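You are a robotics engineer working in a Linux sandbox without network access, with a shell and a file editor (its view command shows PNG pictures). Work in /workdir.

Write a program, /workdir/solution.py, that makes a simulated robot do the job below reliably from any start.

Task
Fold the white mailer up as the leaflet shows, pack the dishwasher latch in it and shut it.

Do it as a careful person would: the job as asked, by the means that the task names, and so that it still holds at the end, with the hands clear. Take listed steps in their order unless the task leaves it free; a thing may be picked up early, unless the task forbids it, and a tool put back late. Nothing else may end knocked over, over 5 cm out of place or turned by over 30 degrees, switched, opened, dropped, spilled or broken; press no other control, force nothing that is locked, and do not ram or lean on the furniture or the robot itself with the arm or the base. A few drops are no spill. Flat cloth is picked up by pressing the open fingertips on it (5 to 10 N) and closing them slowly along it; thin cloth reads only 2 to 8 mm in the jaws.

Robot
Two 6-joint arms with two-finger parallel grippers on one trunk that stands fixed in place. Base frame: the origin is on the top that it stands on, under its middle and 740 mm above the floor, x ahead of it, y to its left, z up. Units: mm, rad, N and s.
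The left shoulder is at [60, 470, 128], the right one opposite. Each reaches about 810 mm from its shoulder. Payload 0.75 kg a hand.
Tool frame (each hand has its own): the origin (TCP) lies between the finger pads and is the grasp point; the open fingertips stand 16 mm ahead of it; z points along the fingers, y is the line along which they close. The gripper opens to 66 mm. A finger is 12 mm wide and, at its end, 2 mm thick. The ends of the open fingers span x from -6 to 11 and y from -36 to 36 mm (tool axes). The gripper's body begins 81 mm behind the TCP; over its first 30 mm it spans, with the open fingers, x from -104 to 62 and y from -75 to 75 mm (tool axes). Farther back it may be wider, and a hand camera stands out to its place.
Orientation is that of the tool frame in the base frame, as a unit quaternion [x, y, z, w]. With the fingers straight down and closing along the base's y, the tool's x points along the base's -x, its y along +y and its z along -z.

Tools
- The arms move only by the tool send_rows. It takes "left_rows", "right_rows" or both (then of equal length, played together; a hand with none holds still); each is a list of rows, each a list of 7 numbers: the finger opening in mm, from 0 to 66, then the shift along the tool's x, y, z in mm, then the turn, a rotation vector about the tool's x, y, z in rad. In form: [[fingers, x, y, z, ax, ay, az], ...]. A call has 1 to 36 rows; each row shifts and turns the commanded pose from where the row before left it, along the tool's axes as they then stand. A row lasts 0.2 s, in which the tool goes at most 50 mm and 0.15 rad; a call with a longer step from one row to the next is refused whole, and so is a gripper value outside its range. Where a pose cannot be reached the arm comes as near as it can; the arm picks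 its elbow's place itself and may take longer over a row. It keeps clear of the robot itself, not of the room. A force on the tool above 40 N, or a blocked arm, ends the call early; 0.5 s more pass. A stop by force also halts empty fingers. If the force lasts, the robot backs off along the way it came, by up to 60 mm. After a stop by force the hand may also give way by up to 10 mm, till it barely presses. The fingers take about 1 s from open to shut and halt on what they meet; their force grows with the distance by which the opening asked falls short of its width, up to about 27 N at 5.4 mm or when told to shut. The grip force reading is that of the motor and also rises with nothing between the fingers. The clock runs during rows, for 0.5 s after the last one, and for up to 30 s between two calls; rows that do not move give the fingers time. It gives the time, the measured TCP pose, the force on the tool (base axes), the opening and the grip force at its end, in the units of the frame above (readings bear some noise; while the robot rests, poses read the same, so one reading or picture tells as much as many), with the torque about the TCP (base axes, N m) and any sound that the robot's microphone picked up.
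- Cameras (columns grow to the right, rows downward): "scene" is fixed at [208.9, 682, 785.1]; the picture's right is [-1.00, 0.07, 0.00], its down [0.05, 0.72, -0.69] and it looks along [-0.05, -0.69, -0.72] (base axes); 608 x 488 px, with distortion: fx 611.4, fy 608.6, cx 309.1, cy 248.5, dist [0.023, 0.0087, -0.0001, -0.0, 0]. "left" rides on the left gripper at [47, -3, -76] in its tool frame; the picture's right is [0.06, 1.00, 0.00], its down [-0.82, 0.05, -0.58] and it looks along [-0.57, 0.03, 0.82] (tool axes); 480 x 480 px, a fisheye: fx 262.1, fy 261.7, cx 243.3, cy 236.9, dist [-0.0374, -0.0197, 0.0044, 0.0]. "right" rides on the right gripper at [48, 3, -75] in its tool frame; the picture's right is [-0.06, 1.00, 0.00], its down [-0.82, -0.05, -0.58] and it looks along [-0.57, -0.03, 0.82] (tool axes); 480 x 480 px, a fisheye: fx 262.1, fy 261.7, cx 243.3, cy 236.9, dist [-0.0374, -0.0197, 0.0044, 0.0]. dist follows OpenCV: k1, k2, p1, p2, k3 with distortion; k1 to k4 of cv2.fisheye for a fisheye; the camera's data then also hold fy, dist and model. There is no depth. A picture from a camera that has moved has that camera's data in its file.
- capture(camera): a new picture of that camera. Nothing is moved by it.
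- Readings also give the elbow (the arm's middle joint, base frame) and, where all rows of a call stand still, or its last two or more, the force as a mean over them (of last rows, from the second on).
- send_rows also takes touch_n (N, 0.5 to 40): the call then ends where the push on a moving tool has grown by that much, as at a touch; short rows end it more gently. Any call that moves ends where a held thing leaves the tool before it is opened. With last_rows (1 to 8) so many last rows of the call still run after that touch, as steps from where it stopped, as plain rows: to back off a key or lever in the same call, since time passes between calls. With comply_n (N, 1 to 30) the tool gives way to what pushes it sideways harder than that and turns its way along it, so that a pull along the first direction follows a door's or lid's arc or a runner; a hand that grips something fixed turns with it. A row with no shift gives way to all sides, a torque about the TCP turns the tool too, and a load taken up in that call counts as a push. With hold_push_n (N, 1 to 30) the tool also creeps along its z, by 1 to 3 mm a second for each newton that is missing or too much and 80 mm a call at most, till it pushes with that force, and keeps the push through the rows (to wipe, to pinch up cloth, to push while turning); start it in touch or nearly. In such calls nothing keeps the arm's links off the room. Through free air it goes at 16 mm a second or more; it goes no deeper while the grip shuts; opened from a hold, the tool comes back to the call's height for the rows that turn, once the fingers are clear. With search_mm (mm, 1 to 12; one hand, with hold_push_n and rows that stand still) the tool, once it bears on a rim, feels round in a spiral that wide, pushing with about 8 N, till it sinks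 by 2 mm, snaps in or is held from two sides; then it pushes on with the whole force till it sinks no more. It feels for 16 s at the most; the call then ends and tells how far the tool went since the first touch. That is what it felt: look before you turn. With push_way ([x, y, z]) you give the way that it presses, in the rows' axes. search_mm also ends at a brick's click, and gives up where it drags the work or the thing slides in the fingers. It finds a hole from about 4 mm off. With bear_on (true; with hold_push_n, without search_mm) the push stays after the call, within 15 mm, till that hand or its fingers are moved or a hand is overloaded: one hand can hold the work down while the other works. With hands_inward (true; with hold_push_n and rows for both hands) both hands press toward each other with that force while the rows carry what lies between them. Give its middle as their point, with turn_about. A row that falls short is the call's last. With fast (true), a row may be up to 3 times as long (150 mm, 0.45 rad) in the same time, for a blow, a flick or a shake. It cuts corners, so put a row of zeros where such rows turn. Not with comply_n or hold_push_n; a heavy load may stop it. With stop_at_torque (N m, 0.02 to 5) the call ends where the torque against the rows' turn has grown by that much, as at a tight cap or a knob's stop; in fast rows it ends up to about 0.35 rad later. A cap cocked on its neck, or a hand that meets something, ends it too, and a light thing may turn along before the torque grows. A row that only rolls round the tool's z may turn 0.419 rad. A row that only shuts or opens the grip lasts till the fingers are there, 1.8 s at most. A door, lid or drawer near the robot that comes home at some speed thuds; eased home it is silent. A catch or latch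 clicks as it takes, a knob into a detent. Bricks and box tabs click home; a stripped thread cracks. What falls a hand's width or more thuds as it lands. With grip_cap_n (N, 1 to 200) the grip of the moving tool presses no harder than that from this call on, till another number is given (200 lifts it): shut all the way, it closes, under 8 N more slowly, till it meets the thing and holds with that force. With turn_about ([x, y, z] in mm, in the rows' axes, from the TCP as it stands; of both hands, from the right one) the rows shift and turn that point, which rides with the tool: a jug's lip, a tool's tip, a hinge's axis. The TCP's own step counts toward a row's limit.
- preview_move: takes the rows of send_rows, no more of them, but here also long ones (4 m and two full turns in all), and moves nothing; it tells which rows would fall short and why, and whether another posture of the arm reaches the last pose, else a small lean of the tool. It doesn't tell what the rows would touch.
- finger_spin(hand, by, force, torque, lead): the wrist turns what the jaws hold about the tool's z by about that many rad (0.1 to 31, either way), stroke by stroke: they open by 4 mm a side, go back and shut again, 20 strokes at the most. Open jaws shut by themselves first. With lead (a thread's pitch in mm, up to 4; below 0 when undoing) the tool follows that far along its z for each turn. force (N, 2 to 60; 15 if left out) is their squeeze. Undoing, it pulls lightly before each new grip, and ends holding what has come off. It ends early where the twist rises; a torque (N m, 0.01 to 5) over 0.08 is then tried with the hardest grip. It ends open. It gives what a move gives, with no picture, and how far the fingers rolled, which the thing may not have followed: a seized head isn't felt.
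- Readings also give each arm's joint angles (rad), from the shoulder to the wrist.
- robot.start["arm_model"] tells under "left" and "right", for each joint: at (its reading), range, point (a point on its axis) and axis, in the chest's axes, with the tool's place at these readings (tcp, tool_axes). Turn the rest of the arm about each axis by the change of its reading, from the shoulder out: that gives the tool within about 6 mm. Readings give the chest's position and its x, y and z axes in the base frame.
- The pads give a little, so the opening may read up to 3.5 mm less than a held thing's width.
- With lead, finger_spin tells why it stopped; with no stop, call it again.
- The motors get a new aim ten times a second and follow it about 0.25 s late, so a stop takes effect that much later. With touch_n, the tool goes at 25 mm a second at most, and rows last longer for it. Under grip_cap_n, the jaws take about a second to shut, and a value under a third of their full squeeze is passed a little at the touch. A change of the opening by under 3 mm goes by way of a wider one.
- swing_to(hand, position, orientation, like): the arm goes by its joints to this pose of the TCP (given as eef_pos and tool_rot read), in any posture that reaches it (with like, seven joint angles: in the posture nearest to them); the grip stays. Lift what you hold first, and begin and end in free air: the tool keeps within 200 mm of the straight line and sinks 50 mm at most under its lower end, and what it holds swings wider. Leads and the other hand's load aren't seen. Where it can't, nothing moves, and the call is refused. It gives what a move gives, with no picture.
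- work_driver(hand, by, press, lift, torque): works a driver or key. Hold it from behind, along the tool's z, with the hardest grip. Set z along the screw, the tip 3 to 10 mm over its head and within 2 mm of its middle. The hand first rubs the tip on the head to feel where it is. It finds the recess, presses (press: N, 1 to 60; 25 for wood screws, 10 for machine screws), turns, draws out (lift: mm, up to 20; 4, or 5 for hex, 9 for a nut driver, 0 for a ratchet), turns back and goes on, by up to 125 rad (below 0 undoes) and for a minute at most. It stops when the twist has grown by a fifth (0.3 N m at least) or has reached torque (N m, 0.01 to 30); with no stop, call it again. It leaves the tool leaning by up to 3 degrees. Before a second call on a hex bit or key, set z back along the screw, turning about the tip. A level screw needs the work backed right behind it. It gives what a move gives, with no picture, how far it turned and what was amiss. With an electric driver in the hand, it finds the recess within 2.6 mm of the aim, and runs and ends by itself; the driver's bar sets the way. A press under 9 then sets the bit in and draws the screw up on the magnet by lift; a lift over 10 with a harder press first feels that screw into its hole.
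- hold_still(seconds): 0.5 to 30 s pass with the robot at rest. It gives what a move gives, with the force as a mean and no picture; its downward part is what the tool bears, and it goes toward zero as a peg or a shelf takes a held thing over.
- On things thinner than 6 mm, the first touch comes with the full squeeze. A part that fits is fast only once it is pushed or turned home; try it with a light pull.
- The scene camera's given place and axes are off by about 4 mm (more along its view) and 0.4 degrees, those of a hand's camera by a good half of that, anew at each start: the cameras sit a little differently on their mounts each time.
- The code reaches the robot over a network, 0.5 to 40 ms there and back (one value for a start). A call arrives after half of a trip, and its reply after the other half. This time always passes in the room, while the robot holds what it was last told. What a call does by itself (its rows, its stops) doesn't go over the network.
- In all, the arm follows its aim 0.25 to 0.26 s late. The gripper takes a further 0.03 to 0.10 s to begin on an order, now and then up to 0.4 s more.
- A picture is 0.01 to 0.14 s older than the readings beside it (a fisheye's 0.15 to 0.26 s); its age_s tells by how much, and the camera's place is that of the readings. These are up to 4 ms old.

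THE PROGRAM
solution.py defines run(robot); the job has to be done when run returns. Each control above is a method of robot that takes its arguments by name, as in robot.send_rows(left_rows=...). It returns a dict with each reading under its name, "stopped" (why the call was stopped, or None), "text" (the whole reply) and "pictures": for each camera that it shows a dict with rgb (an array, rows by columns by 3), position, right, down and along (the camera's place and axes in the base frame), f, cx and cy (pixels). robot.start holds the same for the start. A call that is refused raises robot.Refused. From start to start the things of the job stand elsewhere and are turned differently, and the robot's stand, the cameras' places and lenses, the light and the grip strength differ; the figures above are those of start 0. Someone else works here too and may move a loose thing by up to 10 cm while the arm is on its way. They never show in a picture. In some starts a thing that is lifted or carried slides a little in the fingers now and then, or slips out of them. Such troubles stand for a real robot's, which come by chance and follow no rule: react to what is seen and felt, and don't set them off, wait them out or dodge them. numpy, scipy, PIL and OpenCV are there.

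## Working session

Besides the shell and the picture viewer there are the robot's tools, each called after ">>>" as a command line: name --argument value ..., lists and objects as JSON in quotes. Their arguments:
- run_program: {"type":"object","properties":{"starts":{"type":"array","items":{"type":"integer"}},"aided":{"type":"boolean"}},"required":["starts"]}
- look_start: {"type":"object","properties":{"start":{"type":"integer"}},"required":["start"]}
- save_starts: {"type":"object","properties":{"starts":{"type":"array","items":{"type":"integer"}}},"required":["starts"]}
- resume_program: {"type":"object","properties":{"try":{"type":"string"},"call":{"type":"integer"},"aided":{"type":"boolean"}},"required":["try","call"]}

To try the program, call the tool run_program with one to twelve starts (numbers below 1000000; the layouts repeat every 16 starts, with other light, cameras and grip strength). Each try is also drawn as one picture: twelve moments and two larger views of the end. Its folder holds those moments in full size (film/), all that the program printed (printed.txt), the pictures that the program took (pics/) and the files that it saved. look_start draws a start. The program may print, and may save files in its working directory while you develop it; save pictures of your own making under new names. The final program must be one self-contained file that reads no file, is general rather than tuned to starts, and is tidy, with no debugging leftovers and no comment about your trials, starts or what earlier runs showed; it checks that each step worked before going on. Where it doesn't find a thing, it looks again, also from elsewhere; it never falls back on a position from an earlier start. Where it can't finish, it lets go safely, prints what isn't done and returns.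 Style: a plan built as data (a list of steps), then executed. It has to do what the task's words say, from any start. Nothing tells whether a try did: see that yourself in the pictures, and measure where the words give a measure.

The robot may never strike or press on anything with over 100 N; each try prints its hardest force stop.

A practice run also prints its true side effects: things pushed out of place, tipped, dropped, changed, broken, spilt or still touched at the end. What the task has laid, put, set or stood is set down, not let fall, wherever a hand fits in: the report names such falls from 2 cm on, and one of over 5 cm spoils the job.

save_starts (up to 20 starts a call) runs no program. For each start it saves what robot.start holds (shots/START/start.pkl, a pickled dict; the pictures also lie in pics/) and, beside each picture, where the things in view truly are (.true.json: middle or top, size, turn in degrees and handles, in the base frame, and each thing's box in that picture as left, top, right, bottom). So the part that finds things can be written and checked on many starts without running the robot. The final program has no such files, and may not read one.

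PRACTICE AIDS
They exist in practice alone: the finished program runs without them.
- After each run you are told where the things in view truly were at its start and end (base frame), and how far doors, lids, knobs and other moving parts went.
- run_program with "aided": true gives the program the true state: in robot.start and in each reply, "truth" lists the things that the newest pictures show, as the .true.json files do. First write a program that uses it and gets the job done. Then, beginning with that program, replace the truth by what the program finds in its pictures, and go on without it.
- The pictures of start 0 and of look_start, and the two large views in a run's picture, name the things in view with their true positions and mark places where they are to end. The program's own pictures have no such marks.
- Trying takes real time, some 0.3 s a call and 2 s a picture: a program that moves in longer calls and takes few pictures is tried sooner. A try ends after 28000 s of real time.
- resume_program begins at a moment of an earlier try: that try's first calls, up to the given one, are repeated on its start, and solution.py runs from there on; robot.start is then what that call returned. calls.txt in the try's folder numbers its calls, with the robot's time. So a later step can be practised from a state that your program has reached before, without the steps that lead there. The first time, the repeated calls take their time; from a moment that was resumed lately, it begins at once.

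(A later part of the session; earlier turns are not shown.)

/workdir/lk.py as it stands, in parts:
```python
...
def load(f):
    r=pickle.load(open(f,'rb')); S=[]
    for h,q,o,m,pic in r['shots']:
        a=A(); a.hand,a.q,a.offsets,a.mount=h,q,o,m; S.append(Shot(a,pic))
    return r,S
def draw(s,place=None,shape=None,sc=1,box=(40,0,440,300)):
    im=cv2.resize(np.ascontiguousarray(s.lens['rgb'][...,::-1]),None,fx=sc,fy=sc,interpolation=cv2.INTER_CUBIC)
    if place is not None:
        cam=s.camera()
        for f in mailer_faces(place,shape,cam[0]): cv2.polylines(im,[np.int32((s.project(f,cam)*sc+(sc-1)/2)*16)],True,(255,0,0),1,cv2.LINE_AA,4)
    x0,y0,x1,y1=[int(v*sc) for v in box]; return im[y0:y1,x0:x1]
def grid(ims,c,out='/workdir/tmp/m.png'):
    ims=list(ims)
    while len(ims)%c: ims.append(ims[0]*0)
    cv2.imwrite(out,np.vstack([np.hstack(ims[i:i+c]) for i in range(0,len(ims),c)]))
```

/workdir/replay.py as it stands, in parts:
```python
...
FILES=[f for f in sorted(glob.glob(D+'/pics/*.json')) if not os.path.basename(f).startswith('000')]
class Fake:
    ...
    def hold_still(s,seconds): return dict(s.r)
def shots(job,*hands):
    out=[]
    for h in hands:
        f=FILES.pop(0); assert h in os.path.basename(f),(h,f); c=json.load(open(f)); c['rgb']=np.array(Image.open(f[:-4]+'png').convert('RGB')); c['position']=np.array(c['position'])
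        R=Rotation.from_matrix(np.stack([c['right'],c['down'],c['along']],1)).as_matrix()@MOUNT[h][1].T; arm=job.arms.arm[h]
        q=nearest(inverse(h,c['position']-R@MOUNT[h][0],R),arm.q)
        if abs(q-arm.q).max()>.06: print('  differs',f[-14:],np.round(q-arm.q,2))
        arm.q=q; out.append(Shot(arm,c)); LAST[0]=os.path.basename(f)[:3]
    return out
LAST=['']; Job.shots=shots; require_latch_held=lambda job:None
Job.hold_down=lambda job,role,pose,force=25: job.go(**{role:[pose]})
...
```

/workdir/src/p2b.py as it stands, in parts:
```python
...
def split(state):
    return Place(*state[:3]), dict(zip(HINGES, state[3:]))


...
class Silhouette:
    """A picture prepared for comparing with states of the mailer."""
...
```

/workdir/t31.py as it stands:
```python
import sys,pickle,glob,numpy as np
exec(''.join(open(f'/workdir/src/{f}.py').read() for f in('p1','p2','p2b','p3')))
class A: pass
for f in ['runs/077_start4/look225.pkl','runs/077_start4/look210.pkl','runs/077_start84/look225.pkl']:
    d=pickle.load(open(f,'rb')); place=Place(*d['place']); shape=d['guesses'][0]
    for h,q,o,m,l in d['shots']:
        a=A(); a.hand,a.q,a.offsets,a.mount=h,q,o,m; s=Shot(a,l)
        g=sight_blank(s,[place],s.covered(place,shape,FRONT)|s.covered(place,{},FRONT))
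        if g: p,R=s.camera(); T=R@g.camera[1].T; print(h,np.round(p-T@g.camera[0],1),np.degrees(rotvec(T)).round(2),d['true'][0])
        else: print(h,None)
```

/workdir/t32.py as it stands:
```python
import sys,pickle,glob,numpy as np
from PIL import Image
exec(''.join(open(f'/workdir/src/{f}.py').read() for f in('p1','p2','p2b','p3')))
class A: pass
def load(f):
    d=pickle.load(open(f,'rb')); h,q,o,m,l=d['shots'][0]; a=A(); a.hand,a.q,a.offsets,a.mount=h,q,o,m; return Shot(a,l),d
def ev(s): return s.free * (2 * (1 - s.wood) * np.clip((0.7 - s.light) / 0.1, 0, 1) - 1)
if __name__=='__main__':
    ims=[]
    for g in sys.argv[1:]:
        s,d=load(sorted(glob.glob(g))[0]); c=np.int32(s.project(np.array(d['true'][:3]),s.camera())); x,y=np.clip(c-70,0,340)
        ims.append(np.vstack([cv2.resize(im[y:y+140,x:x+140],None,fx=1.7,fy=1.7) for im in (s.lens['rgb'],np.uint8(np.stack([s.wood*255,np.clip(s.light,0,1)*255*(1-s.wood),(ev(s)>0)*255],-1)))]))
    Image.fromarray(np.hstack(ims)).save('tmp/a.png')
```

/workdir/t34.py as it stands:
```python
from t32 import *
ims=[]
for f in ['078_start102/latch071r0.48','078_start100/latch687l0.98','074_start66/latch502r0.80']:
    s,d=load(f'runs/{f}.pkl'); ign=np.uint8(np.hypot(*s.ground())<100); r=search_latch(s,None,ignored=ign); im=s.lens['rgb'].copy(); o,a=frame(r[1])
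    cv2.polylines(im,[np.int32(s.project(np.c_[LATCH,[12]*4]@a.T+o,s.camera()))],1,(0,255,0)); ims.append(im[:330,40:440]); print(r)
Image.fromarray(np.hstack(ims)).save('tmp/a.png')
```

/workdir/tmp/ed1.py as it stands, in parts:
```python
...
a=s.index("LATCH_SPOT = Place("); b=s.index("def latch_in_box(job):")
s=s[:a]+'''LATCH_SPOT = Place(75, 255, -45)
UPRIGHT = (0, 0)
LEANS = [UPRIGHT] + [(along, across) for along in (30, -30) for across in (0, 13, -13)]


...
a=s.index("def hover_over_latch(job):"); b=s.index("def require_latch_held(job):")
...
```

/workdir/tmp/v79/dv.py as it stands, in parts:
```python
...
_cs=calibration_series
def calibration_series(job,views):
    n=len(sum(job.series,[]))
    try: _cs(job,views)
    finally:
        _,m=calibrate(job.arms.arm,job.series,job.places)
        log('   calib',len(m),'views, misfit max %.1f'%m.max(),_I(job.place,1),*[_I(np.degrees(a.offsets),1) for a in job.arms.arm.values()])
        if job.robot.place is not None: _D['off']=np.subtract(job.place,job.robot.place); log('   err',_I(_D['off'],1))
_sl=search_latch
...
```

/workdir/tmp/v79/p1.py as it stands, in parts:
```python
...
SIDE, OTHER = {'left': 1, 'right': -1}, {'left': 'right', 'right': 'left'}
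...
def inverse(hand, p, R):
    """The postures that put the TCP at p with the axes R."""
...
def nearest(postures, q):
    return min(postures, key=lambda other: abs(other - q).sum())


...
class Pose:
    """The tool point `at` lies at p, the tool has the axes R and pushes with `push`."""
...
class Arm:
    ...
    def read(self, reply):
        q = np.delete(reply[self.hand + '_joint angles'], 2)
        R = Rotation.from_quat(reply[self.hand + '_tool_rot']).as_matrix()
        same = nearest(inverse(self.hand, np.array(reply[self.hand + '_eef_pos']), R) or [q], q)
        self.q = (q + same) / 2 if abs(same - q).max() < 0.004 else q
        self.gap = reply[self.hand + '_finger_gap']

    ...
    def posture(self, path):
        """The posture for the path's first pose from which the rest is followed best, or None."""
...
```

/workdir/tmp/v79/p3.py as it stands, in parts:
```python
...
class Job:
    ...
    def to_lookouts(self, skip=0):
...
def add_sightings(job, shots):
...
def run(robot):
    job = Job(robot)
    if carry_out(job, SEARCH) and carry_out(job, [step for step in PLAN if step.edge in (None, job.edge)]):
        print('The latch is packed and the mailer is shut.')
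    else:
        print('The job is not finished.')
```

View /workdir/runs/080_start125/film.png

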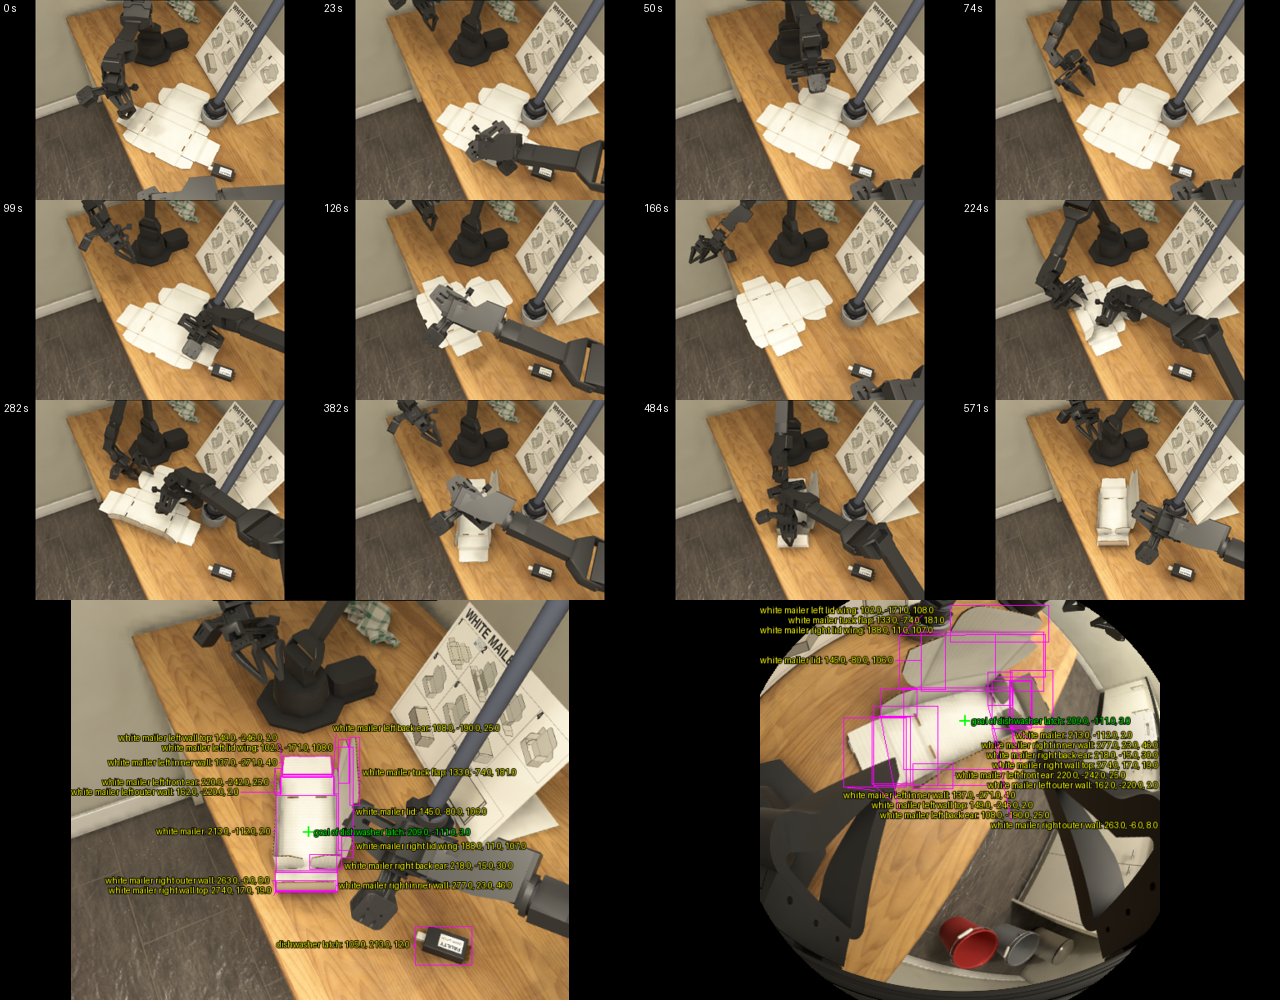

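View /workdir/runs/080_start122/film.png

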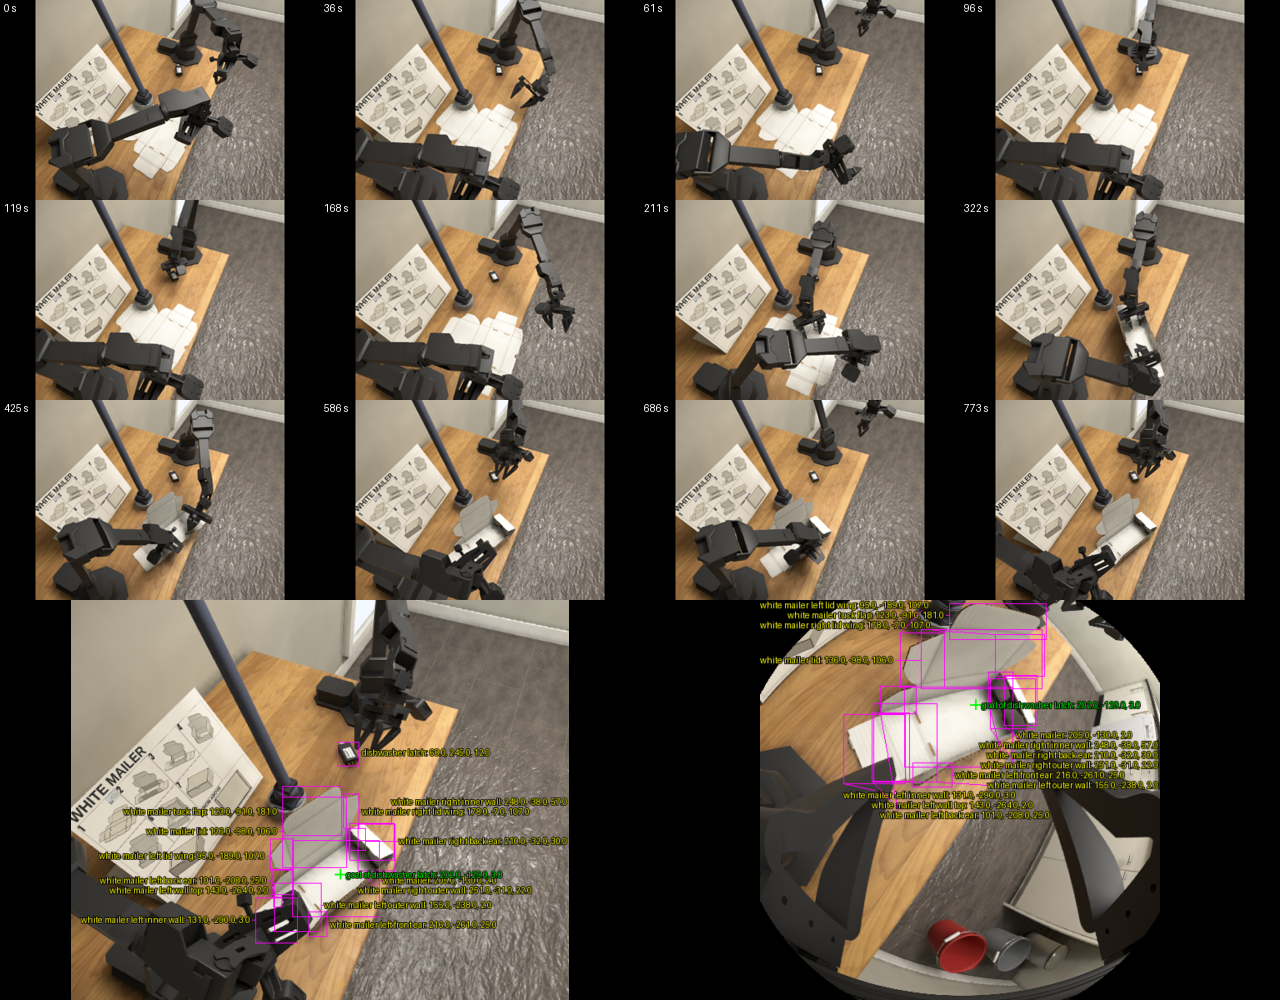

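```bash
cd /workdir && nproc && (timeout 400 python3 replay.py runs/080_start125 > tmp/r125.txt 2>&1 & timeout 400 python3 replay.py runs/080_start122 > tmp/r122.txt 2>&1 & wait); cat tmp/r125.txt | cut -c1-260; echo; cat tmp/r122.txt | cut -c1-260; ls *.py *.sh
```

```text
2
-- find the mailer and the latch
-- put the latch aside
-- slide the blank to the edge of the table
111 q0.98 (array([ 293.6, -170.8,    0.6]), {})
-- refine the calibration
-- fold the front wall up [-0.4 -0.2  0.1  1.3 -0.4 -3.6] [ 0.3 -0.1 -0.2 -0.3 -0.4 -1. ]
177 q0.98 (array([ 290.5, -171.4,   -1.1]), {'front': 86, 'front ear+': -12, 'front ear-': 29})
-- turn the lid to the right hand
193 q0.97 (array([ 236.8, -108.8,   40.1]), {'front': 90, 'front ear+': -11, 'front ear-': 29})
-- fold the back wall up
228 q0.98 (array([ 237.6, -101.9,   40.7]), {'front': 87, 'back': 83, 'front ear+': -11, 'front ear-': 29})
-- turn the left side to the hands
245 q0.94 (array([ 215.2, -109.7,  -25.1]), {'front': 85, 'back': 80, 'front ear+': -11, 'front ear-': 29})
-- fold the left ears in
272 q0.92 (array([ 214.6, -110.5,  -25.2]), {'front': 80, 'back': 82, 'front ear+': 94, 'back ear+': 91, 'front ear-': 29, 'wing-': 3})
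-- crease the left wall
301 q0.91 (array([ 214.1, -111.8,  -25.1]), {'front': 85, 'back': 80, 'front ear+': 94, 'back ear+': 91, 'outer+': 11, 'top+': 143, 'front ear-': 29, 'outer-': 2, 'wing-': 4})
307 q0.92 (array([ 213.6, -111.9,  -25. ]), {'front': 85, 'back': 80, 'front ear+': 94, 'back ear+': 91, 'outer+': 11, 'top+': 145, 'front ear-': 29, 'outer-': 2, 'wing-': 4})
312 q0.94 (array([ 213.8, -111.6,  -25. ]), {'front': 85, 'back': 80, 'front ear+': 94, 'back ear+': 91, 'outer+': 13, 'top+': 145, 'front ear-': 29, 'wing-': 4})
Trying to crease the left wall: the top panel rests at 145 degrees.
321 q0.89 (array([ 214.4, -111.9,  -25.2]), {'front': 86, 'back': 80, 'front ear+': 94, 'back ear+': 91, 'outer+': 13, 'top+': 146, 'front ear-': 29, 'outer-': 2, 'wing-': 4})
-- crease the left wall
326 q0.92 (array([ 214.3, -111.8,  -25.2]), {'front': 86, 'back': 80, 'front ear+': 94, 'back ear+': 91, 'outer+': 10, 'top+': 147, 'front ear-': 29, 'outer-': 3, 'wing-': 5})
331 q0.92 (array([ 214.2, -112. ,  -25.1]), {'front': 86, 'back': 79, 'front ear+': 94, 'back ear+': 91, 'outer+': 4, 'top+': 123, 'front ear-': 29, 'outer-': 2, 'wing-': 5})
337 q0.94 (array([ 214. , -111.9,  -25. ]), {'front': 86, 'back': 79, 'front ear+': 94, 'back ear+': 91, 'outer+': 13, 'top+': 146, 'front ear-': 29, 'outer-': 2, 'wing-': 5})
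Trying to crease the left wall: the top panel rests at 146 degrees.
346 q0.92 (array([ 214.4, -112.1,  -25.2]), {'front': 85, 'back': 79, 'front ear+': 94, 'back ear+': 91, 'outer+': 13, 'top+': 146, 'front ear-': 29, 'outer-': 2, 'wing-': 5})
-- crease the left wall
351 q0.91 (array([ 214.4, -112. ,  -25.2]), {'front': 85, 'back': 79, 'front ear+': 94, 'back ear+': 91, 'outer+': 11, 'top+': 143, 'front ear-': 29, 'outer-': 2, 'wing-': 5})
356 q0.90 (array([ 214.4, -111.7,  -25.1]), {'front': 85, 'back': 79, 'front ear+': 94, 'back ear+': 92, 'outer+': 11, 'top+': 148, 'wing+': 2, 'front ear-': 29, 'outer-': 2, 'wing-': 5})
361 q0.93 (array([ 214.6, -112.3,  -25.3]), {'front': 87, 'back': 79, 'front ear+': 94, 'back ear+': 90, 'outer+': 9, 'top+': 126, 'front ear-': 29, 'wing-': 5})
Trying to crease the left wall: the top panel rests at 126 degrees.
Not done: crease the left wall; roll the left wall over; lock the left wall; turn the right side to the hands; fold the right ears in; crease the right wall; roll the right wall over; lock the right wall; fold the right wing in; turn the left side to the hands
The job is not finished.

-- find the mailer and the latch
-- put the latch aside
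Traceback (most recent call last):
  File "/workdir/replay.py", line 47, in <module>
    run(Fake())
    ~~~^^^^^^^^
  File "<string>", line 1728, in run
  File "<string>", line 1714, in carry_out
  File "/workdir/replay.py", line 43, in perform
    def perform(job,step): print('--',step.title,*[np.degrees(a.offsets).round(1) for a in job.arms.arm.values()]*(step.action is fold_front)); _p(job,step)
                                                                                                                                                ~~^^^^^^^^^^
  File "<string>", line 1689, in perform
  File "<string>", line 1213, in put_latch_aside
  File "<string>", line 1190, in fetch_latch
TypeError: <lambda>() takes 1 positional argument but 2 were given
clr.py
coll.py
core.py
d.sh
dev.py
dry.py
dry2.py
dry3.py
dry4.py
fit0.py
gather.py
geo.py
job.py
kin.py
l.sh
lf.sh
lg.sh
lk.py
ll.sh
mk.sh
model.py
mont.py
replay.py
rl.sh
solution.py
stages.py
t1.py
t10.py
t11.py
t12.py
t13.py
t14.py
t15.py
t16.py
t17.py
t18.py
t19.py
t2.py
t20.py
t21.py
t22.py
t23.py
t24.py
t25.py
t26.py
t27.py
t28.py
t29.py
t3.py
t30.py
t31.py
t32.py
t33.py
t34.py
t4.py
t5.py
t6.py
t7.sh
t8.py
t9.py
vt.py
```

```bash
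cd /workdir && sed -i 's/require_latch_held=lambda job:None/require_latch_held=lambda *a:None/' replay.py && (timeout 400 python3 replay.py runs/080_start122 > tmp/r122.txt 2>&1 & timeout 400 python3 replay.py runs/080_start121 > tmp/r121.txt 2>&1 & wait); cat tmp/r122.txt | cut -c1-260; cat lk.py vt.py
```

```text
-- find the mailer and the latch
-- put the latch aside
-- slide the blank to the edge of the table
139 q0.99 (array([ 242.6, -165.7,    1.1]), {})
-- refine the calibration
  differs /143_left.json [-0.01  0.01 -0.    0.07 -0.01 -0.07]
  differs 164_right.json [ 1.54  0.77 -0.27 -0.17 -1.25 -0.21]
  differs 167_right.json [-0.29  0.41 -0.29  0.07  0.43  0.04]
  differs 171_right.json [-0.52  0.16 -0.03  0.03  0.37 -5.17]
  differs 174_right.json [ 0.91 -0.17 -0.2  -0.49 -0.38  3.49]
Traceback (most recent call last):
  File "/workdir/replay.py", line 47, in <module>
    run(Fake())
    ~~~^^^^^^^^
  File "<string>", line 1728, in run
  File "<string>", line 1714, in carry_out
  File "/workdir/replay.py", line 43, in perform
    def perform(job,step): print('--',step.title,*[np.degrees(a.offsets).round(1) for a in job.arms.arm.values()]*(step.action is fold_front)); _p(job,step)
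                                                                                                                                                ~~^^^^^^^^^^
  File "<string>", line 1689, in perform
  File "<string>", line 1273, in refine_calibration
  File "<string>", line 1040, in calibration_series
  File "/workdir/replay.py", line 29, in shots
    f=FILES.pop(0); assert h in os.path.basename(f),(h,f); c=json.load(open(f)); c['rgb']=np.array(Image.open(f[:-4]+'png').convert('RGB')); c['position']=np.array(c['position'])
                           ^^^^^^^^^^^^^^^^^^^^^^^^
AssertionError: ('right', 'runs/080_start122/pics/179_left.json')
import pickle,glob,time,sys,os
exec(''.join(open(f'/workdir/src/{f}.py').read() for f in('p1','p2','p2b') if os.path.exists(f'/workdir/src/{f}.py')))
np.set_printoptions(precision=1,suppress=True,linewidth=200)
class A: pass
def load(f):
    r=pickle.load(open(f,'rb')); S=[]
    for h,q,o,m,pic in r['shots']:
        a=A(); a.hand,a.q,a.offsets,a.mount=h,q,o,m; S.append(Shot(a,pic))
    return r,S
def draw(s,place=None,shape=None,sc=1,box=(40,0,440,300)):
    im=cv2.resize(np.ascontiguousarray(s.lens['rgb'][...,::-1]),None,fx=sc,fy=sc,interpolation=cv2.INTER_CUBIC)
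    if place is not None:
        cam=s.camera()
        for f in mailer_faces(place,shape,cam[0]): cv2.polylines(im,[np.int32((s.project(f,cam)*sc+(sc-1)/2)*16)],True,(255,0,0),1,cv2.LINE_AA,4)
    x0,y0,x1,y1=[int(v*sc) for v in box]; return im[y0:y1,x0:x1]
def grid(ims,c,out='/workdir/tmp/m.png'):
    ims=list(ims)
    while len(ims)%c: ims.append(ims[0]*0)
    cv2.imwrite(out,np.vstack([np.hstack(ims[i:i+c]) for i in range(0,len(ims),c)]))
import pickle,glob,time,sys
exec(open('/workdir/src/p1.py').read()+open('/workdir/src/p2.py').read())
np.set_printoptions(precision=2,suppress=True,linewidth=200)
class A:
    def __init__(s,h): s.hand=h; s.offsets=np.zeros(6); s.mount=np.zeros(6)
def load(f):
    L=pickle.load(open(f,'rb')); arms={h:A(h) for h in SIDE}; S=[]
    for h,tag,q,r,pic in L: arms[h].q=q; S.append((tag,Shot(arms[h],pic)))
    tr={t['name']:t for e in L for t in e[3]['truth']}
    return arms,S,tr
```

```bash
cd /workdir && python3 - <<'E'
s=open('replay.py').read()
s=s.replace("run(Fake())",'''def calibration_series(job,views):
    no=lambda f:int(os.path.basename(f)[:3])
    while not ('left' in FILES[0][-10:] and 'right' in FILES[1][-11:] and no(FILES[1])==no(FILES[0])+1):
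        h='left' if 'left' in FILES[0][-10:] else 'right'
        s=shots(job,h,quiet=True); add_sightings(job,s)
    job.to_lookouts(); m=add_sightings(job,shots(job,*SIDE)); print('   misfit',np.round(m,1),np.round(job.place,1),*[np.degrees(a.offsets).round(1) for a in job.arms.arm.values()])
run(Fake())''').replace("def shots(job,*hands):","def shots(job,*hands,quiet=False):").replace("q=nearest(inverse(h,c['position']-R@MOUNT[h][0],R),arm.q)","q=nearest(inverse(h,c['position']-R@MOUNT[h][0],R),arm.q) if not quiet else arm.posture([Pose(c['position']-R@MOUNT[h][0],R,at=(0,0,0))])").replace("if abs(q-arm.q).max()>.06:","if not quiet and abs(q-arm.q).max()>.06:")
open('replay.py','w').write(s)
E
timeout 400 python3 replay.py runs/080_start122 > tmp/r122.txt 2>&1; cat tmp/r122.txt | cut -c1-300; cat > t40.py <<'E'
from lk import *
ims=[]
for n in (301,307,312):
    r,S=load(f'runs/080_start125/look{n}.pkl')
    for s in S: ims.append(draw(s,sc=1.5,box=(80,0,400,240)))
grid(ims,2)
E
python3 t40.py
```

```text
-- find the mailer and the latch
   misfit [1.6 1.5 0.7 0.9 1.  1.3 1.4 1.4 1.3 1.4 2.8 0.9 1.1 0.9 0.6 0.9 1.2 0.8
 1.7 1.  1.4] [ 188.4 -127.9   -8.5] [ 1.2  0.1  0.3 -0.2 -2.6  3.6] [-2.1 -0.5  0.6  3.7  2.3 -1.5]
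-- put the latch aside
-- slide the blank to the edge of the table
139 q0.99 (array([ 242.7, -165.6,    1. ]), {})
-- refine the calibration
   misfit [2.4 1.6 1.4 1.3 1.1 1.  1.1 1.5 1.1 1.7 2.3 1.5 1.2 0.7 0.8 1.  1.2 0.9
 1.9 1.  1.7 5.3 1.4 1.3 1.5 4.5 0.8 1.3 1.5 1.8 1.1] [ 243.6 -166.3    1.1] [ 1.2  0.   0.3 -0.2 -2.6  3.6] [-2.1 -0.4  0.5  3.7  2.3 -1.5]
-- fold the front wall up [ 1.2  0.   0.3 -0.2 -2.6  3.6] [-2.1 -0.4  0.5  3.7  2.3 -1.5]
200 q0.98 (array([ 239.1, -165.3,   -1.2]), {'front': 85, 'front ear+': -13, 'front ear-': -11})
-- turn the lid to the right hand
216 q0.98 (array([ 236.2, -109.6,   39.7]), {'front': 84, 'back': 2, 'front ear+': -13, 'front ear-': -11})
-- fold the back wall up
251 q0.98 (array([ 238.8, -104.7,   40.1]), {'front': 86, 'back': 83, 'front ear+': -12, 'front ear-': -11})
-- turn the left side to the hands
267 q0.98 (array([ 215.1, -113.1,  -24.6]), {'front': 84, 'back': 81, 'front ear+': -12, 'front ear-': -11})
-- fold the left ears in
295 q0.98 (array([ 213.5, -115. ,  -24.8]), {'front': 79, 'back': 82, 'front ear+': 73, 'back ear+': 88, 'outer+': 2, 'front ear-': -11})
-- crease the left wall
324 q0.98 (array([ 209.4, -123.1,  -24.8]), {'front': 80, 'back': 80, 'front ear+': 74, 'back ear+': 88, 'outer+': 12, 'top+': 56, 'front ear-': -11, 'outer-': 3, 'wing-': 2})
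-- roll the left wall over
355 q0.97 (array([ 197.1, -144.6,  -26.5]), {'front': 81, 'back': 81, 'front ear+': 90, 'back ear+': 85, 'outer+': 52, 'top+': 46, 'inner+': 61, 'front ear-': -11, 'outer-': 3, 'wing-': 3})
360 q0.97 (array([ 196.3, -146. ,  -26.6]), {'front': 81, 'back': 80, 'front ear+': 88, 'back ear+': 84, 'outer+': 50, 'top+': 44, 'inner+': 65, 'front ear-': -11, 'outer-': 2, 'wing-': 3})
366 q0.95 (array([ 196.1, -144.5,  -26.6]), {'front': 81, 'back': 81, 'front ear+': 89, 'back ear+': 86, 'outer+': 51, 'top+': 58, 'inner+': 50, 'front ear-': -11, 'outer-': 3, 'wing-': 3})
Trying to roll the left wall over: the outer panel rests at 51 degrees.
375 q0.97 (array([ 196.7, -145. ,  -26.5]), {'front': 80, 'back': 81, 'front ear+': 89, 'back ear+': 85, 'outer+': 51, 'top+': 57, 'inner+': 50, 'front ear-': -11, 'outer-': 3, 'wing-': 4})
-- roll the left wall over
410 q0.97 (array([ 181.7, -163.8,  -27.6]), {'front': 82, 'back': 81, 'front ear+': 91, 'back ear+': 86, 'outer+': 52, 'top+': 36, 'inner+': 74, 'front ear-': -11, 'outer-': 3, 'wing-': 4})
415 q0.97 (array([ 180.3, -164.5,  -27.7]), {'front': 82, 'back': 80, 'front ear+': 89, 'back ear+': 84, 'outer+': 50, 'top+': 34, 'inner+': 77, 'front ear-': -11, 'outer-': 3, 'wing-': 4})
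420 q0.96 (array([ 180.7, -164.3,  -27.7]), {'front': 83, 'back': 81, 'front ear+': 87, 'back ear+': 85, 'outer+': 50, 'top+': 39, 'inner+': 72, 'front ear-': -11, 'outer-': 2, 'wing-': 5})
Trying to roll the left wall over: the outer panel rests at 50 degrees.
429 q0.97 (array([ 181.8, -164.3,  -27.6]), {'front': 83, 'back': 80, 'front ear+': 87, 'back ear+': 85, 'outer+': 52, 'top+': 38, 'inner+': 71, 'front ear-': -11, 'outer-': 3, 'wing-': 5})
-- turn the left side to the hands
445 q0.98 (array([ 215.5, -111.4,  -24.8]), {'front': 81, 'back': 80, 'front ear+': 87, 'back ear+': 85, 'outer+': 51, 'top+': 38, 'inner+': 71, 'front ear-': -11, 'outer-': 3, 'wing-': 6})
-- roll the left wall over
479 q0.97 (array([ 202.5, -131.7,  -26. ]), {'front': 82, 'back': 80, 'lid': -2, 'front ear+': 90, 'back ear+': 86, 'outer+': 52, 'top+': 32, 'inner+': 79, 'front ear-': -11, 'outer-': 3, 'wing-': 6})
484 q0.98 (array([ 201.3, -132.8,  -26. ]), {'front': 82, 'back': 80, 'lid': -2, 'tuck': 2, 'front ear+': 89, 'back ear+': 84, 'outer+': 48, 'top+': 29, 'inner+': 87, 'front ear-': -12, 'outer-': 3, 'wing-': 6})
490 q0.96 (array([ 200.3, -132.5,  -26.1]), {'front': 82, 'back': 80, 'front ear+': 88, 'back ear+': 85, 'outer+': 49, 'top+': 27, 'inner+': 87, 'front ear-': -11, 'outer-': 2, 'wing-': 6})
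Trying to roll the left wall over: the outer panel rests at 49 degrees.
Not done: roll the left wall over; lock the left wall; turn the right side to the hands; fold the right ears in; crease the right wall; roll the right wall over; lock the right wall; fold the right wing in; turn the left side to the hands; fold the left wing in; pack the latch; crease the lid; shut 
The job is not finished.
```

View /workdir/tmp/m.png

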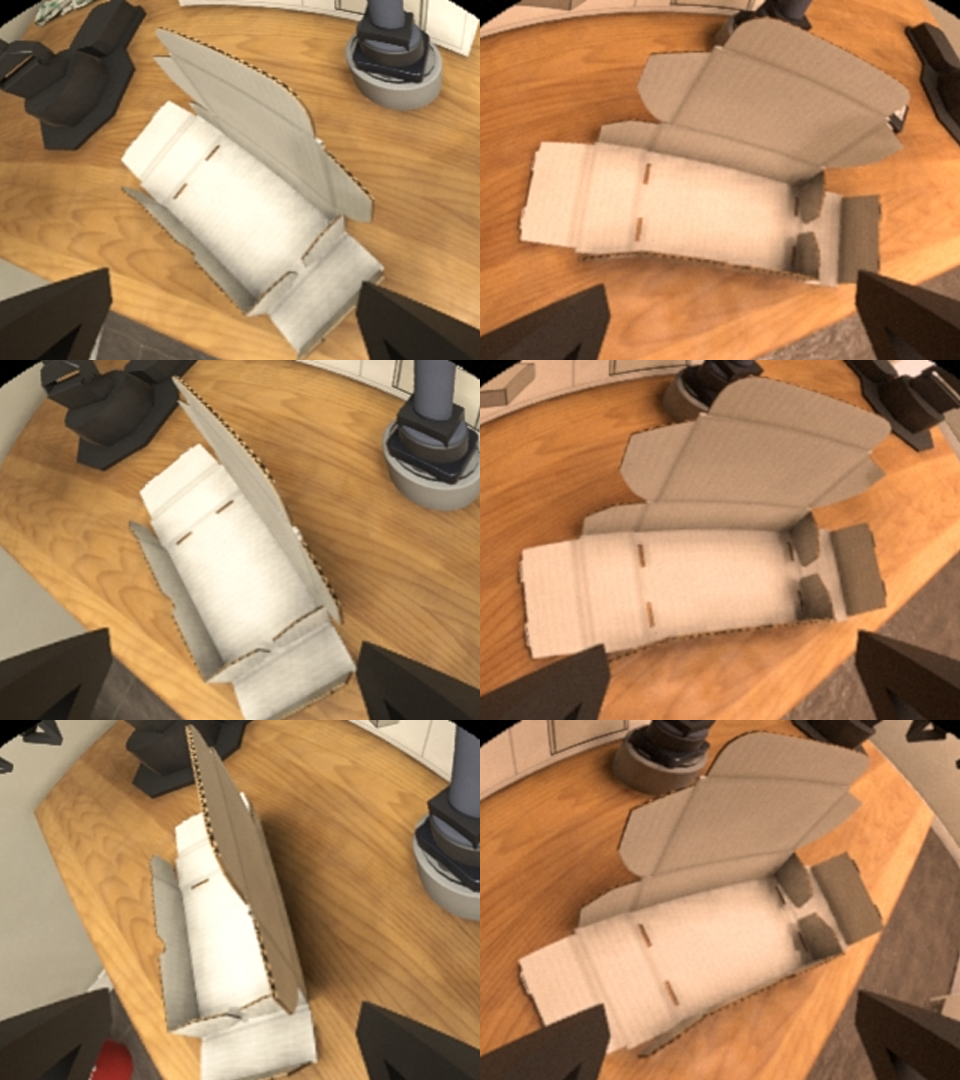

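```bash
cd /workdir && cat > t40.py <<'E'
from lk import *
ims=[]
r,S=load(f'runs/080_start125/look301.pkl')
for s in S:
    ims.append(draw(s,sc=1.5,box=(80,0,400,240)))
    v=Silhouette(s,r['edge'])
    m=np.uint8(np.dstack([s.card,s.dark*0.5+s.card,s.wood])*255).clip(0,255)
    ims.append(cv2.resize(m,None,fx=1.5,fy=1.5)[0:360,120:600])
grid(ims,2)
s=S[1]; rgb=cv2.GaussianBlur(np.float32(s.lens['rgb']),(0,0),1.5)
for name,(x,y) in dict(inner=(860,240),lid=(780,90),base=(700,210),wood=(560,70),wood2=(700,320),wood3=(930,200),ear=(808,260),back=(720,150)).items():
    c=rgb[int(y/1.5),int((x-480)/1.5+80)]; print(name,c,'warm %.2f'%np.log((c[0]+10)/(c[2]+10)))
red,g,b=cv2.split(rgb); w=np.log((red+10)/(b+10)); print(np.histogram(w[s.free>0],np.arange(0,1.3,.05))[0])
E
python3 t40.py; ls runs/*/look*.pkl | wc -l; ls -d runs/07[2-8]*/ | wc -l; tail -30 t33.py t34.py t32.py t31.py t30.py | cut -c1-220
```

```text
inner [141.5 105.7  76. ] warm 0.57
lid [188.7 147.4 113.1] warm 0.48
base [253.9 220.9 181.6] warm 0.32
wood [215.1 134.1  69.8] warm 1.04
wood2 [212.9 136.9  85.3] warm 0.85
wood3 [250.  160.3  91.8] warm 0.94
ear [110.   84.2  61.3] warm 0.52
back [203.4 159.9 124.6] warm 0.46
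[    0     0     0     0    74   104  3630  3662 10962 28298 23932  5875  1798  1918  1925  1526  2954  5194  5199  3487  5054  7470  6168  1101    74]
1185
65tail: option used in invalid context -- 3
```

View /workdir/tmp/m.png

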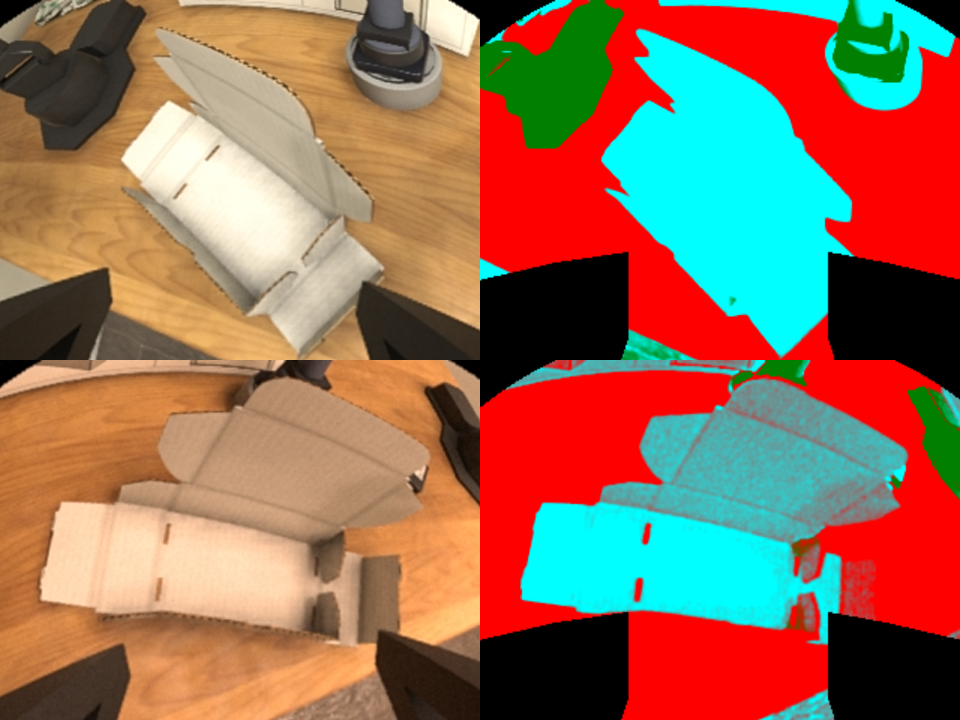

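```bash
cd /workdir && for s in 080_start122 079_start106 080_start131; do echo == $s; awk '{printf "%s:%s:%s ", $1,$2,substr($4,1,3)}' runs/$s/calls.txt | tr ' ' '\n' | awk -F: '$2>385 && $2<600' | tr '\n' ' '; echo; done; for d in runs/078_start{98,99,92}; do echo == $d; awk '/fold the left ears/,/lock the left/' $d/log.txt | cut -c1-150 | head -60; break; done
```

```text
== 080_start122
219:385.3:sen 220:388.2:sen 221:389.1:sen 222:391.7:sen 223:394.1:swi 224:395.4:sen 225:397.0:swi 226:398.0:hol 227:398.0:cap 228:398.1:cap 229:400.4:swi 230:402.9:sen 231:404.4:sen 232:406.6:sen 233:407.7:swi 234:410.3:sen 235:411.8:sen 236:414.9:sen 237:425.5:hol 238:428.4:sen 239:429.7:swi 240:431.3:sen 241:434.9:sen 242:445.4:hol 243:448.3:sen 244:451.4:sen 245:456.6:sen 246:459.5:sen 247:461.1:swi 248:463.6:sen 249:465.8:swi 250:468.3:sen 251:469.4:hol 252:469.4:cap 253:469.4:cap 254:473.6:swi 255:475.0:sen 256:476.7:swi 257:477.9:sen 258:479.7:sen 259:480.8:sen 260:482.4:sen 261:483.5:sen 262:485.8:sen 263:487.0:swi 264:488.7:sen 265:490.3:sen 266:492.4:sen 267:493.9:sen 268:495.7:sen 269:498.6:sen 270:507.1:hol 271:509.1:sen 272:511.0:sen 273:514.0:sen 274:515.3:swi 275:517.1:sen 276:519.2:swi 277:521.8:sen 278:522.8:hol 279:522.8:cap 280:522.8:cap 281:526.0:swi 282:528.1:swi 283:530.7:sen 284:532.3:sen 285:534.5:sen 286:536.2:sen 287:538.6:sen 288:541.6:sen 289:544.5:sen 290:546.4:sen 291:547.6:sen 292:550.2:sen 293:551.7:hol 294:553.8:sen 295:554.6:sen 296:557.1:hol 297:557.8:sen 298:559.4:sen 299:560.9:hol 300:562.1:sen 301:563.2:sen 302:565.8:sen 303:567.5:sen 304:568.8:swi 305:570.9:swi 306:573.5:sen 307:574.5:hol 308:574.5:cap 309:574.6:cap 310:579.1:swi 311:580.3:swi 312:581.3:hol 313:581.3:cap 314:581.4:cap 315:585.8:swi 316:586.9:swi 317:587.9:hol 318:587.9:cap 319:588.0:cap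 320:593.2:swi 321:593.9:swi 322:594.7:sen 323:595.4:sen 324:597.2:swi 325:598.6:swi 326:599.6:hol 327:599.6:cap 328:599.6:cap 
== 079_start106
208:386.4:sen 209:389.7:swi 210:390.8:sen 211:391.9:hol 212:391.9:cap 213:392.0:cap 214:395.2:swi 215:396.9:swi 216:398.3:sen 217:399.6:sen 218:401.4:sen 219:402.1:sen 220:405.2:sen 221:406.1:sen 222:408.7:sen 223:411.1:swi 224:412.7:sen 225:414.3:swi 226:415.4:hol 227:415.4:cap 228:415.5:cap 229:418.1:swi 230:420.6:sen 231:422.2:sen 232:424.4:sen 233:425.6:swi 234:428.2:sen 235:429.7:sen 236:432.9:sen 237:443.4:hol 238:446.4:sen 239:447.7:swi 240:449.2:sen 241:452.8:sen 242:463.4:hol 243:466.3:sen 244:469.5:sen 245:474.6:sen 246:477.6:sen 247:479.2:swi 248:482.1:sen 249:484.3:swi 250:486.9:sen 251:487.9:hol 252:487.9:cap 253:488.0:cap 254:491.8:swi 255:493.2:sen 256:494.9:swi 257:496.2:sen 258:498.0:sen 259:499.3:sen 260:500.8:sen 261:502.0:sen 262:504.3:sen 263:505.5:swi 264:507.3:sen 265:508.9:sen 266:511.0:sen 267:512.6:sen 268:514.4:sen 269:517.4:sen 270:525.9:hol 271:527.9:sen 272:529.8:sen 273:532.8:sen 274:534.2:swi 275:536.0:sen 276:538.1:swi 277:540.7:sen 278:541.7:hol 279:541.8:cap 280:541.8:cap 281:544.7:swi 282:546.9:swi 283:549.2:sen 284:550.8:sen 285:552.9:sen 286:554.7:sen 287:557.0:sen 288:559.6:sen 289:562.5:sen 290:564.3:sen 291:565.0:swi 292:565.8:swi 293:566.5:sen 294:567.8:sen 295:568.6:swi 296:569.3:swi 297:570.1:sen 298:571.0:sen 299:572.2:sen 300:574.7:sen 301:576.2:hol 302:577.9:sen 303:579.1:sen 304:581.7:hol 305:582.4:sen 306:584.0:sen 307:585.5:hol 308:586.7:sen 309:587.6:sen 310:590.2:sen 311:592.0:sen 312:593.2:swi 313:595.4:swi 314:598.0:sen 315:599.0:hol 316:599.1:cap 317:599.1:cap 
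== 080_start131
212:385.4:swi 213:386.4:hol 214:386.4:cap 215:386.4:cap 216:388.8:swi 217:391.3:sen 218:392.8:sen 219:394.9:sen 220:396.1:swi 221:398.6:sen 222:400.1:sen 223:403.2:sen 224:413.7:hol 225:416.7:sen 226:417.9:swi 227:419.4:sen 228:422.9:sen 229:433.5:hol 230:436.4:sen 231:439.6:sen 232:444.7:sen 233:447.7:sen 234:449.2:swi 235:451.7:sen 236:453.9:swi 237:456.4:sen 238:457.4:hol 239:457.4:cap 240:457.4:cap 241:461.4:swi 242:462.7:sen 243:464.4:swi 244:465.6:sen 245:467.3:sen 246:468.5:sen 247:470.0:sen 248:471.1:sen 249:473.4:sen 250:474.6:swi 251:476.3:sen 252:477.9:sen 253:480.1:sen 254:481.6:sen 255:483.3:sen 256:486.4:sen 257:494.9:hol 258:496.9:sen 259:498.8:sen 260:501.9:sen 261:503.3:swi 262:504.6:sen 263:506.7:swi 264:509.3:sen 265:510.3:hol 266:510.3:cap 267:510.3:cap 268:513.5:swi 269:515.6:swi 270:518.5:sen 271:520.1:sen 272:522.2:sen 273:524.0:sen 274:526.3:sen 275:528.8:sen 276:531.7:sen 277:533.4:sen 278:534.1:swi 279:534.9:swi 280:535.6:sen 281:536.5:sen 282:537.8:sen 283:540.8:sen 284:542.3:hol 285:544.3:sen 286:545.0:sen 287:547.5:hol 288:548.8:sen 289:550.3:sen 290:551.8:hol 291:552.9:sen 292:553.8:sen 293:556.4:sen 294:558.1:sen 295:559.3:swi 296:561.4:swi 297:564.0:sen 298:565.0:hol 299:565.0:cap 300:565.0:cap 301:569.7:swi 302:572.2:sen 303:573.1:sen 304:575.5:sen 305:577.8:sen 306:578.5:swi 307:580.0:swi 308:582.5:sen 309:583.5:hol 310:583.5:cap 311:583.5:cap 312:585.4:swi 313:586.8:swi 314:588.2:sen 315:589.5:sen 316:591.0:sen 317:591.7:sen 318:594.4:sen 319:595.4:sen 320:597.7:sen 321:599.1:swi 
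== runs/078_start98
-- 13 fold the left ears in, after call 208 
     go 211 f(0 -0 0)g0.0 (222 -109 -25) F84 FE--8 B78 FE+-8 W-4
     go 212 f(-1 -1 1)g0.0 (222 -108 -25) F84 FE--8 B78 FE+-8 W-4
     go 215 n(-1 -2 -0)g0.0 (222 -109 -25) F84 FE--8 B78 FE+-5 W-4
     go 216 n(1 1 2)g0.0 (222 -109 -25) F79 FE--8 B78 FE+157 W-4
     go 218 n(0 2 -1)g0.0 (222 -109 -25) F78 FE--8 B78 FE+93 W-4
     go 220 n(-2 -1 1)g0.0 (222 -109 -25) F78 FE--8 B78 FE+93 W-4
     go 221 n(-0 1 -1)g0.0 (222 -109 -25) F78 FE--8 B76 FE+107 BE+152 W-4
     go 223 n(-0 2 -1)g0.0 (222 -109 -25) F78 FE--8 B74 FE+93 BE+91 W-4
     go 224 n(-1 -1 -1)g0.0 (222 -109 -25) F78 FE--8 B74 FE+93 BE+91 W-4
     go 225 n(-1 -0 -1)g0.0 (222 -109 -25) F78 FE--8 B81 FE+93 BE+91 W-4
     go 226 f(1 -1 -1)g0.0 (221 -110 -25) F78 FE--8 B80 FE+93 BE+91 W-4
   saw 233 q0.98 err (-5.6 -1.1 -0.1) | true (221 -110 -25) F78 FE--8 B80 FE+93 BE+91 W-4
-- 14 crease the left wall, after call 233 
     go 237 f(-0 -1 -0)g40.0 n(-1 0 0)g65.9 (221 -110 -25) F78 FE--8 B80 FE+93 BE+91 W-4
     go 238 f(-1 -1 -2)g1.9 (221 -110 -25) F78 FE--8 B80 FE+93 BE+91 W-4
     go 239 f(-1 -0 -0)g1.9 (222 -111 -25) t8 F82 FE--8 B80 FE+93 BE+91 W-4
     go 240 n(-2 -1 -0)g65.9 (222 -111 -26) t8 F82 FE--8 B80 FE+93 BE+91 W-4
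     go 241 f(1 -0 -1)g1.9 (223 -110 -25) t1 F87 FE--8 B79 FE+93 O+10 T+5 BE+91 I+4 W-4
     go 242 f(-1 0 -2)g40.0 (220 -114 -26) t4 F86 FE--8 B79 FE+93 BE+91 W-4
     go 245 f(1 -1 0)g0.0 (220 -114 -26) t4 F86 FE--8 B79 FE+93 BE+91 W-4
     go 246 f(1 -0 1)g0.0 (220 -114 -26) F86 FE--8 B78 FE+93 O+10 T+5 BE+91 I+4 W-4
     go 247 n(0 2 -2)g35.8 (220 -114 -26) F86 FE--8 B78 FE+93 O+14 T+6 BE+91 I+6 W-4
     go 248 n(-1 4 -4)g2.6 (220 -114 -26) F86 FE--8 B78 FE+93 O+18 T+15 BE+91 I+8 W-4
     go 249 n(-0 -4 2)g2.2 (220 -114 -26) F86 FE--8 B78 FE+93 O+5 T+101 BE+91 I+6 W-4
     go 251 n(-0 0 -1)g2.2 (220 -114 -26) F86 FE--8 B78 FE+93 O+26 T+68 BE+91 W-4
     go 252 n(2 2 -1)g36.2 (220 -114 -26) F86 FE--8 B78 FE+93 O+16 T+59 BE+91 W-4
     go 253 f(0 -1 -0)g0.0 (219 -115 -26) F86 FE--8 B78 FE+93 O+16 T+59 BE+91 W-4
   saw 260 q0.98 err (-5.8 -1.2 0.2) | true (219 -115 -26) F86 FE--8 B78 FE+93 O+16 T+59 BE+91 W-4
-- 15 roll the left wall over, after call 260 
     go 264 f(-0 -2 -1)g0.0 (219 -115 -26) F86 FE--8 B78 FE+93 O+16 T+59 BE+91 W-4
     go 265 f(-2 -1 1)g0.0 (219 -114 -26) F86 FE--8 B78 FE+93 O+16 T+59 BE+91 W-4
     go 266 n(-1 -1 0)g65.9 (219 -114 -26) F86 FE--8 B78 FE+93 O+16 T+59 BE+91 W-4
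     go 267 n(1 -1 4)g46.1 (219 -114 -26) F86 FE--8 B78 FE+93 O+90 T+58 BE+94 W-4
     go 268 n(1 -1 -0)g39.4 (218 -114 -26) F86 FE--8 B80 FE+93 O+91 T+67 BE+96 I+54 W-4
     go 269 f(-2 -0 -0)g0.0 (218 -114 -26) F86 FE--8 B80 FE+93 O+89 T+71 BE+93 I+52 W-4
   STOP 270 stopped in row 4 (left hand): the held thing left the tool; the commanded pose is now the measured one
     go 274 n(-3 -0 -5)g19.5 (216 -114 -26) F86 FE--8 B82 FE+89 O+89 T+77 BE+89 I+88 W-4
     go 276 n(-4 -2 -6)g17.3 (216 -113 -26) F86 FE--8 B83 FE+89 O+89 T+75 BE+89 I+96 W-4
     go 278 n(-1 -4 -3)g13.8 (217 -116 -26) t1 F86 FE--8 B83 FE+89 O+89 T+71 BE+89 I+103 W-4
     go 282 n(-3 -2 1)g8.6 (215 -116 -26) F86 FE--8 B83 FE+90 O+90 T+72 BE+90 I+109 W-4
     go 284 n(-3 -2 -0)g8.6 (215 -116 -26) F86 FE--8 B83 FE+90 O+90 T+72 BE+90 I+108 W-4
     go 286 n(-1 -0 0)g65.6 f(1 -0 0)g0.0 (214 -118 -26) F86 FE--8 B83 FE+90 O+90 T+76 BE+90 I+103 W-4
     go 287 n(3 2 -1)g65.6 (214 -118 -26) F86 FE--8 B83 FE+90 O+90 T+76 BE+90 I+103 W-4
   saw 293 q0.97 err (-5.8 -1.2 -0.4) T+84/76 I+79/103 | true (214 -118 -26) F86 FE--8 B83 FE+90 O+90 T+76 BE+90 I+103 W-4
-- 16 lock the left wall, after call 293 
```

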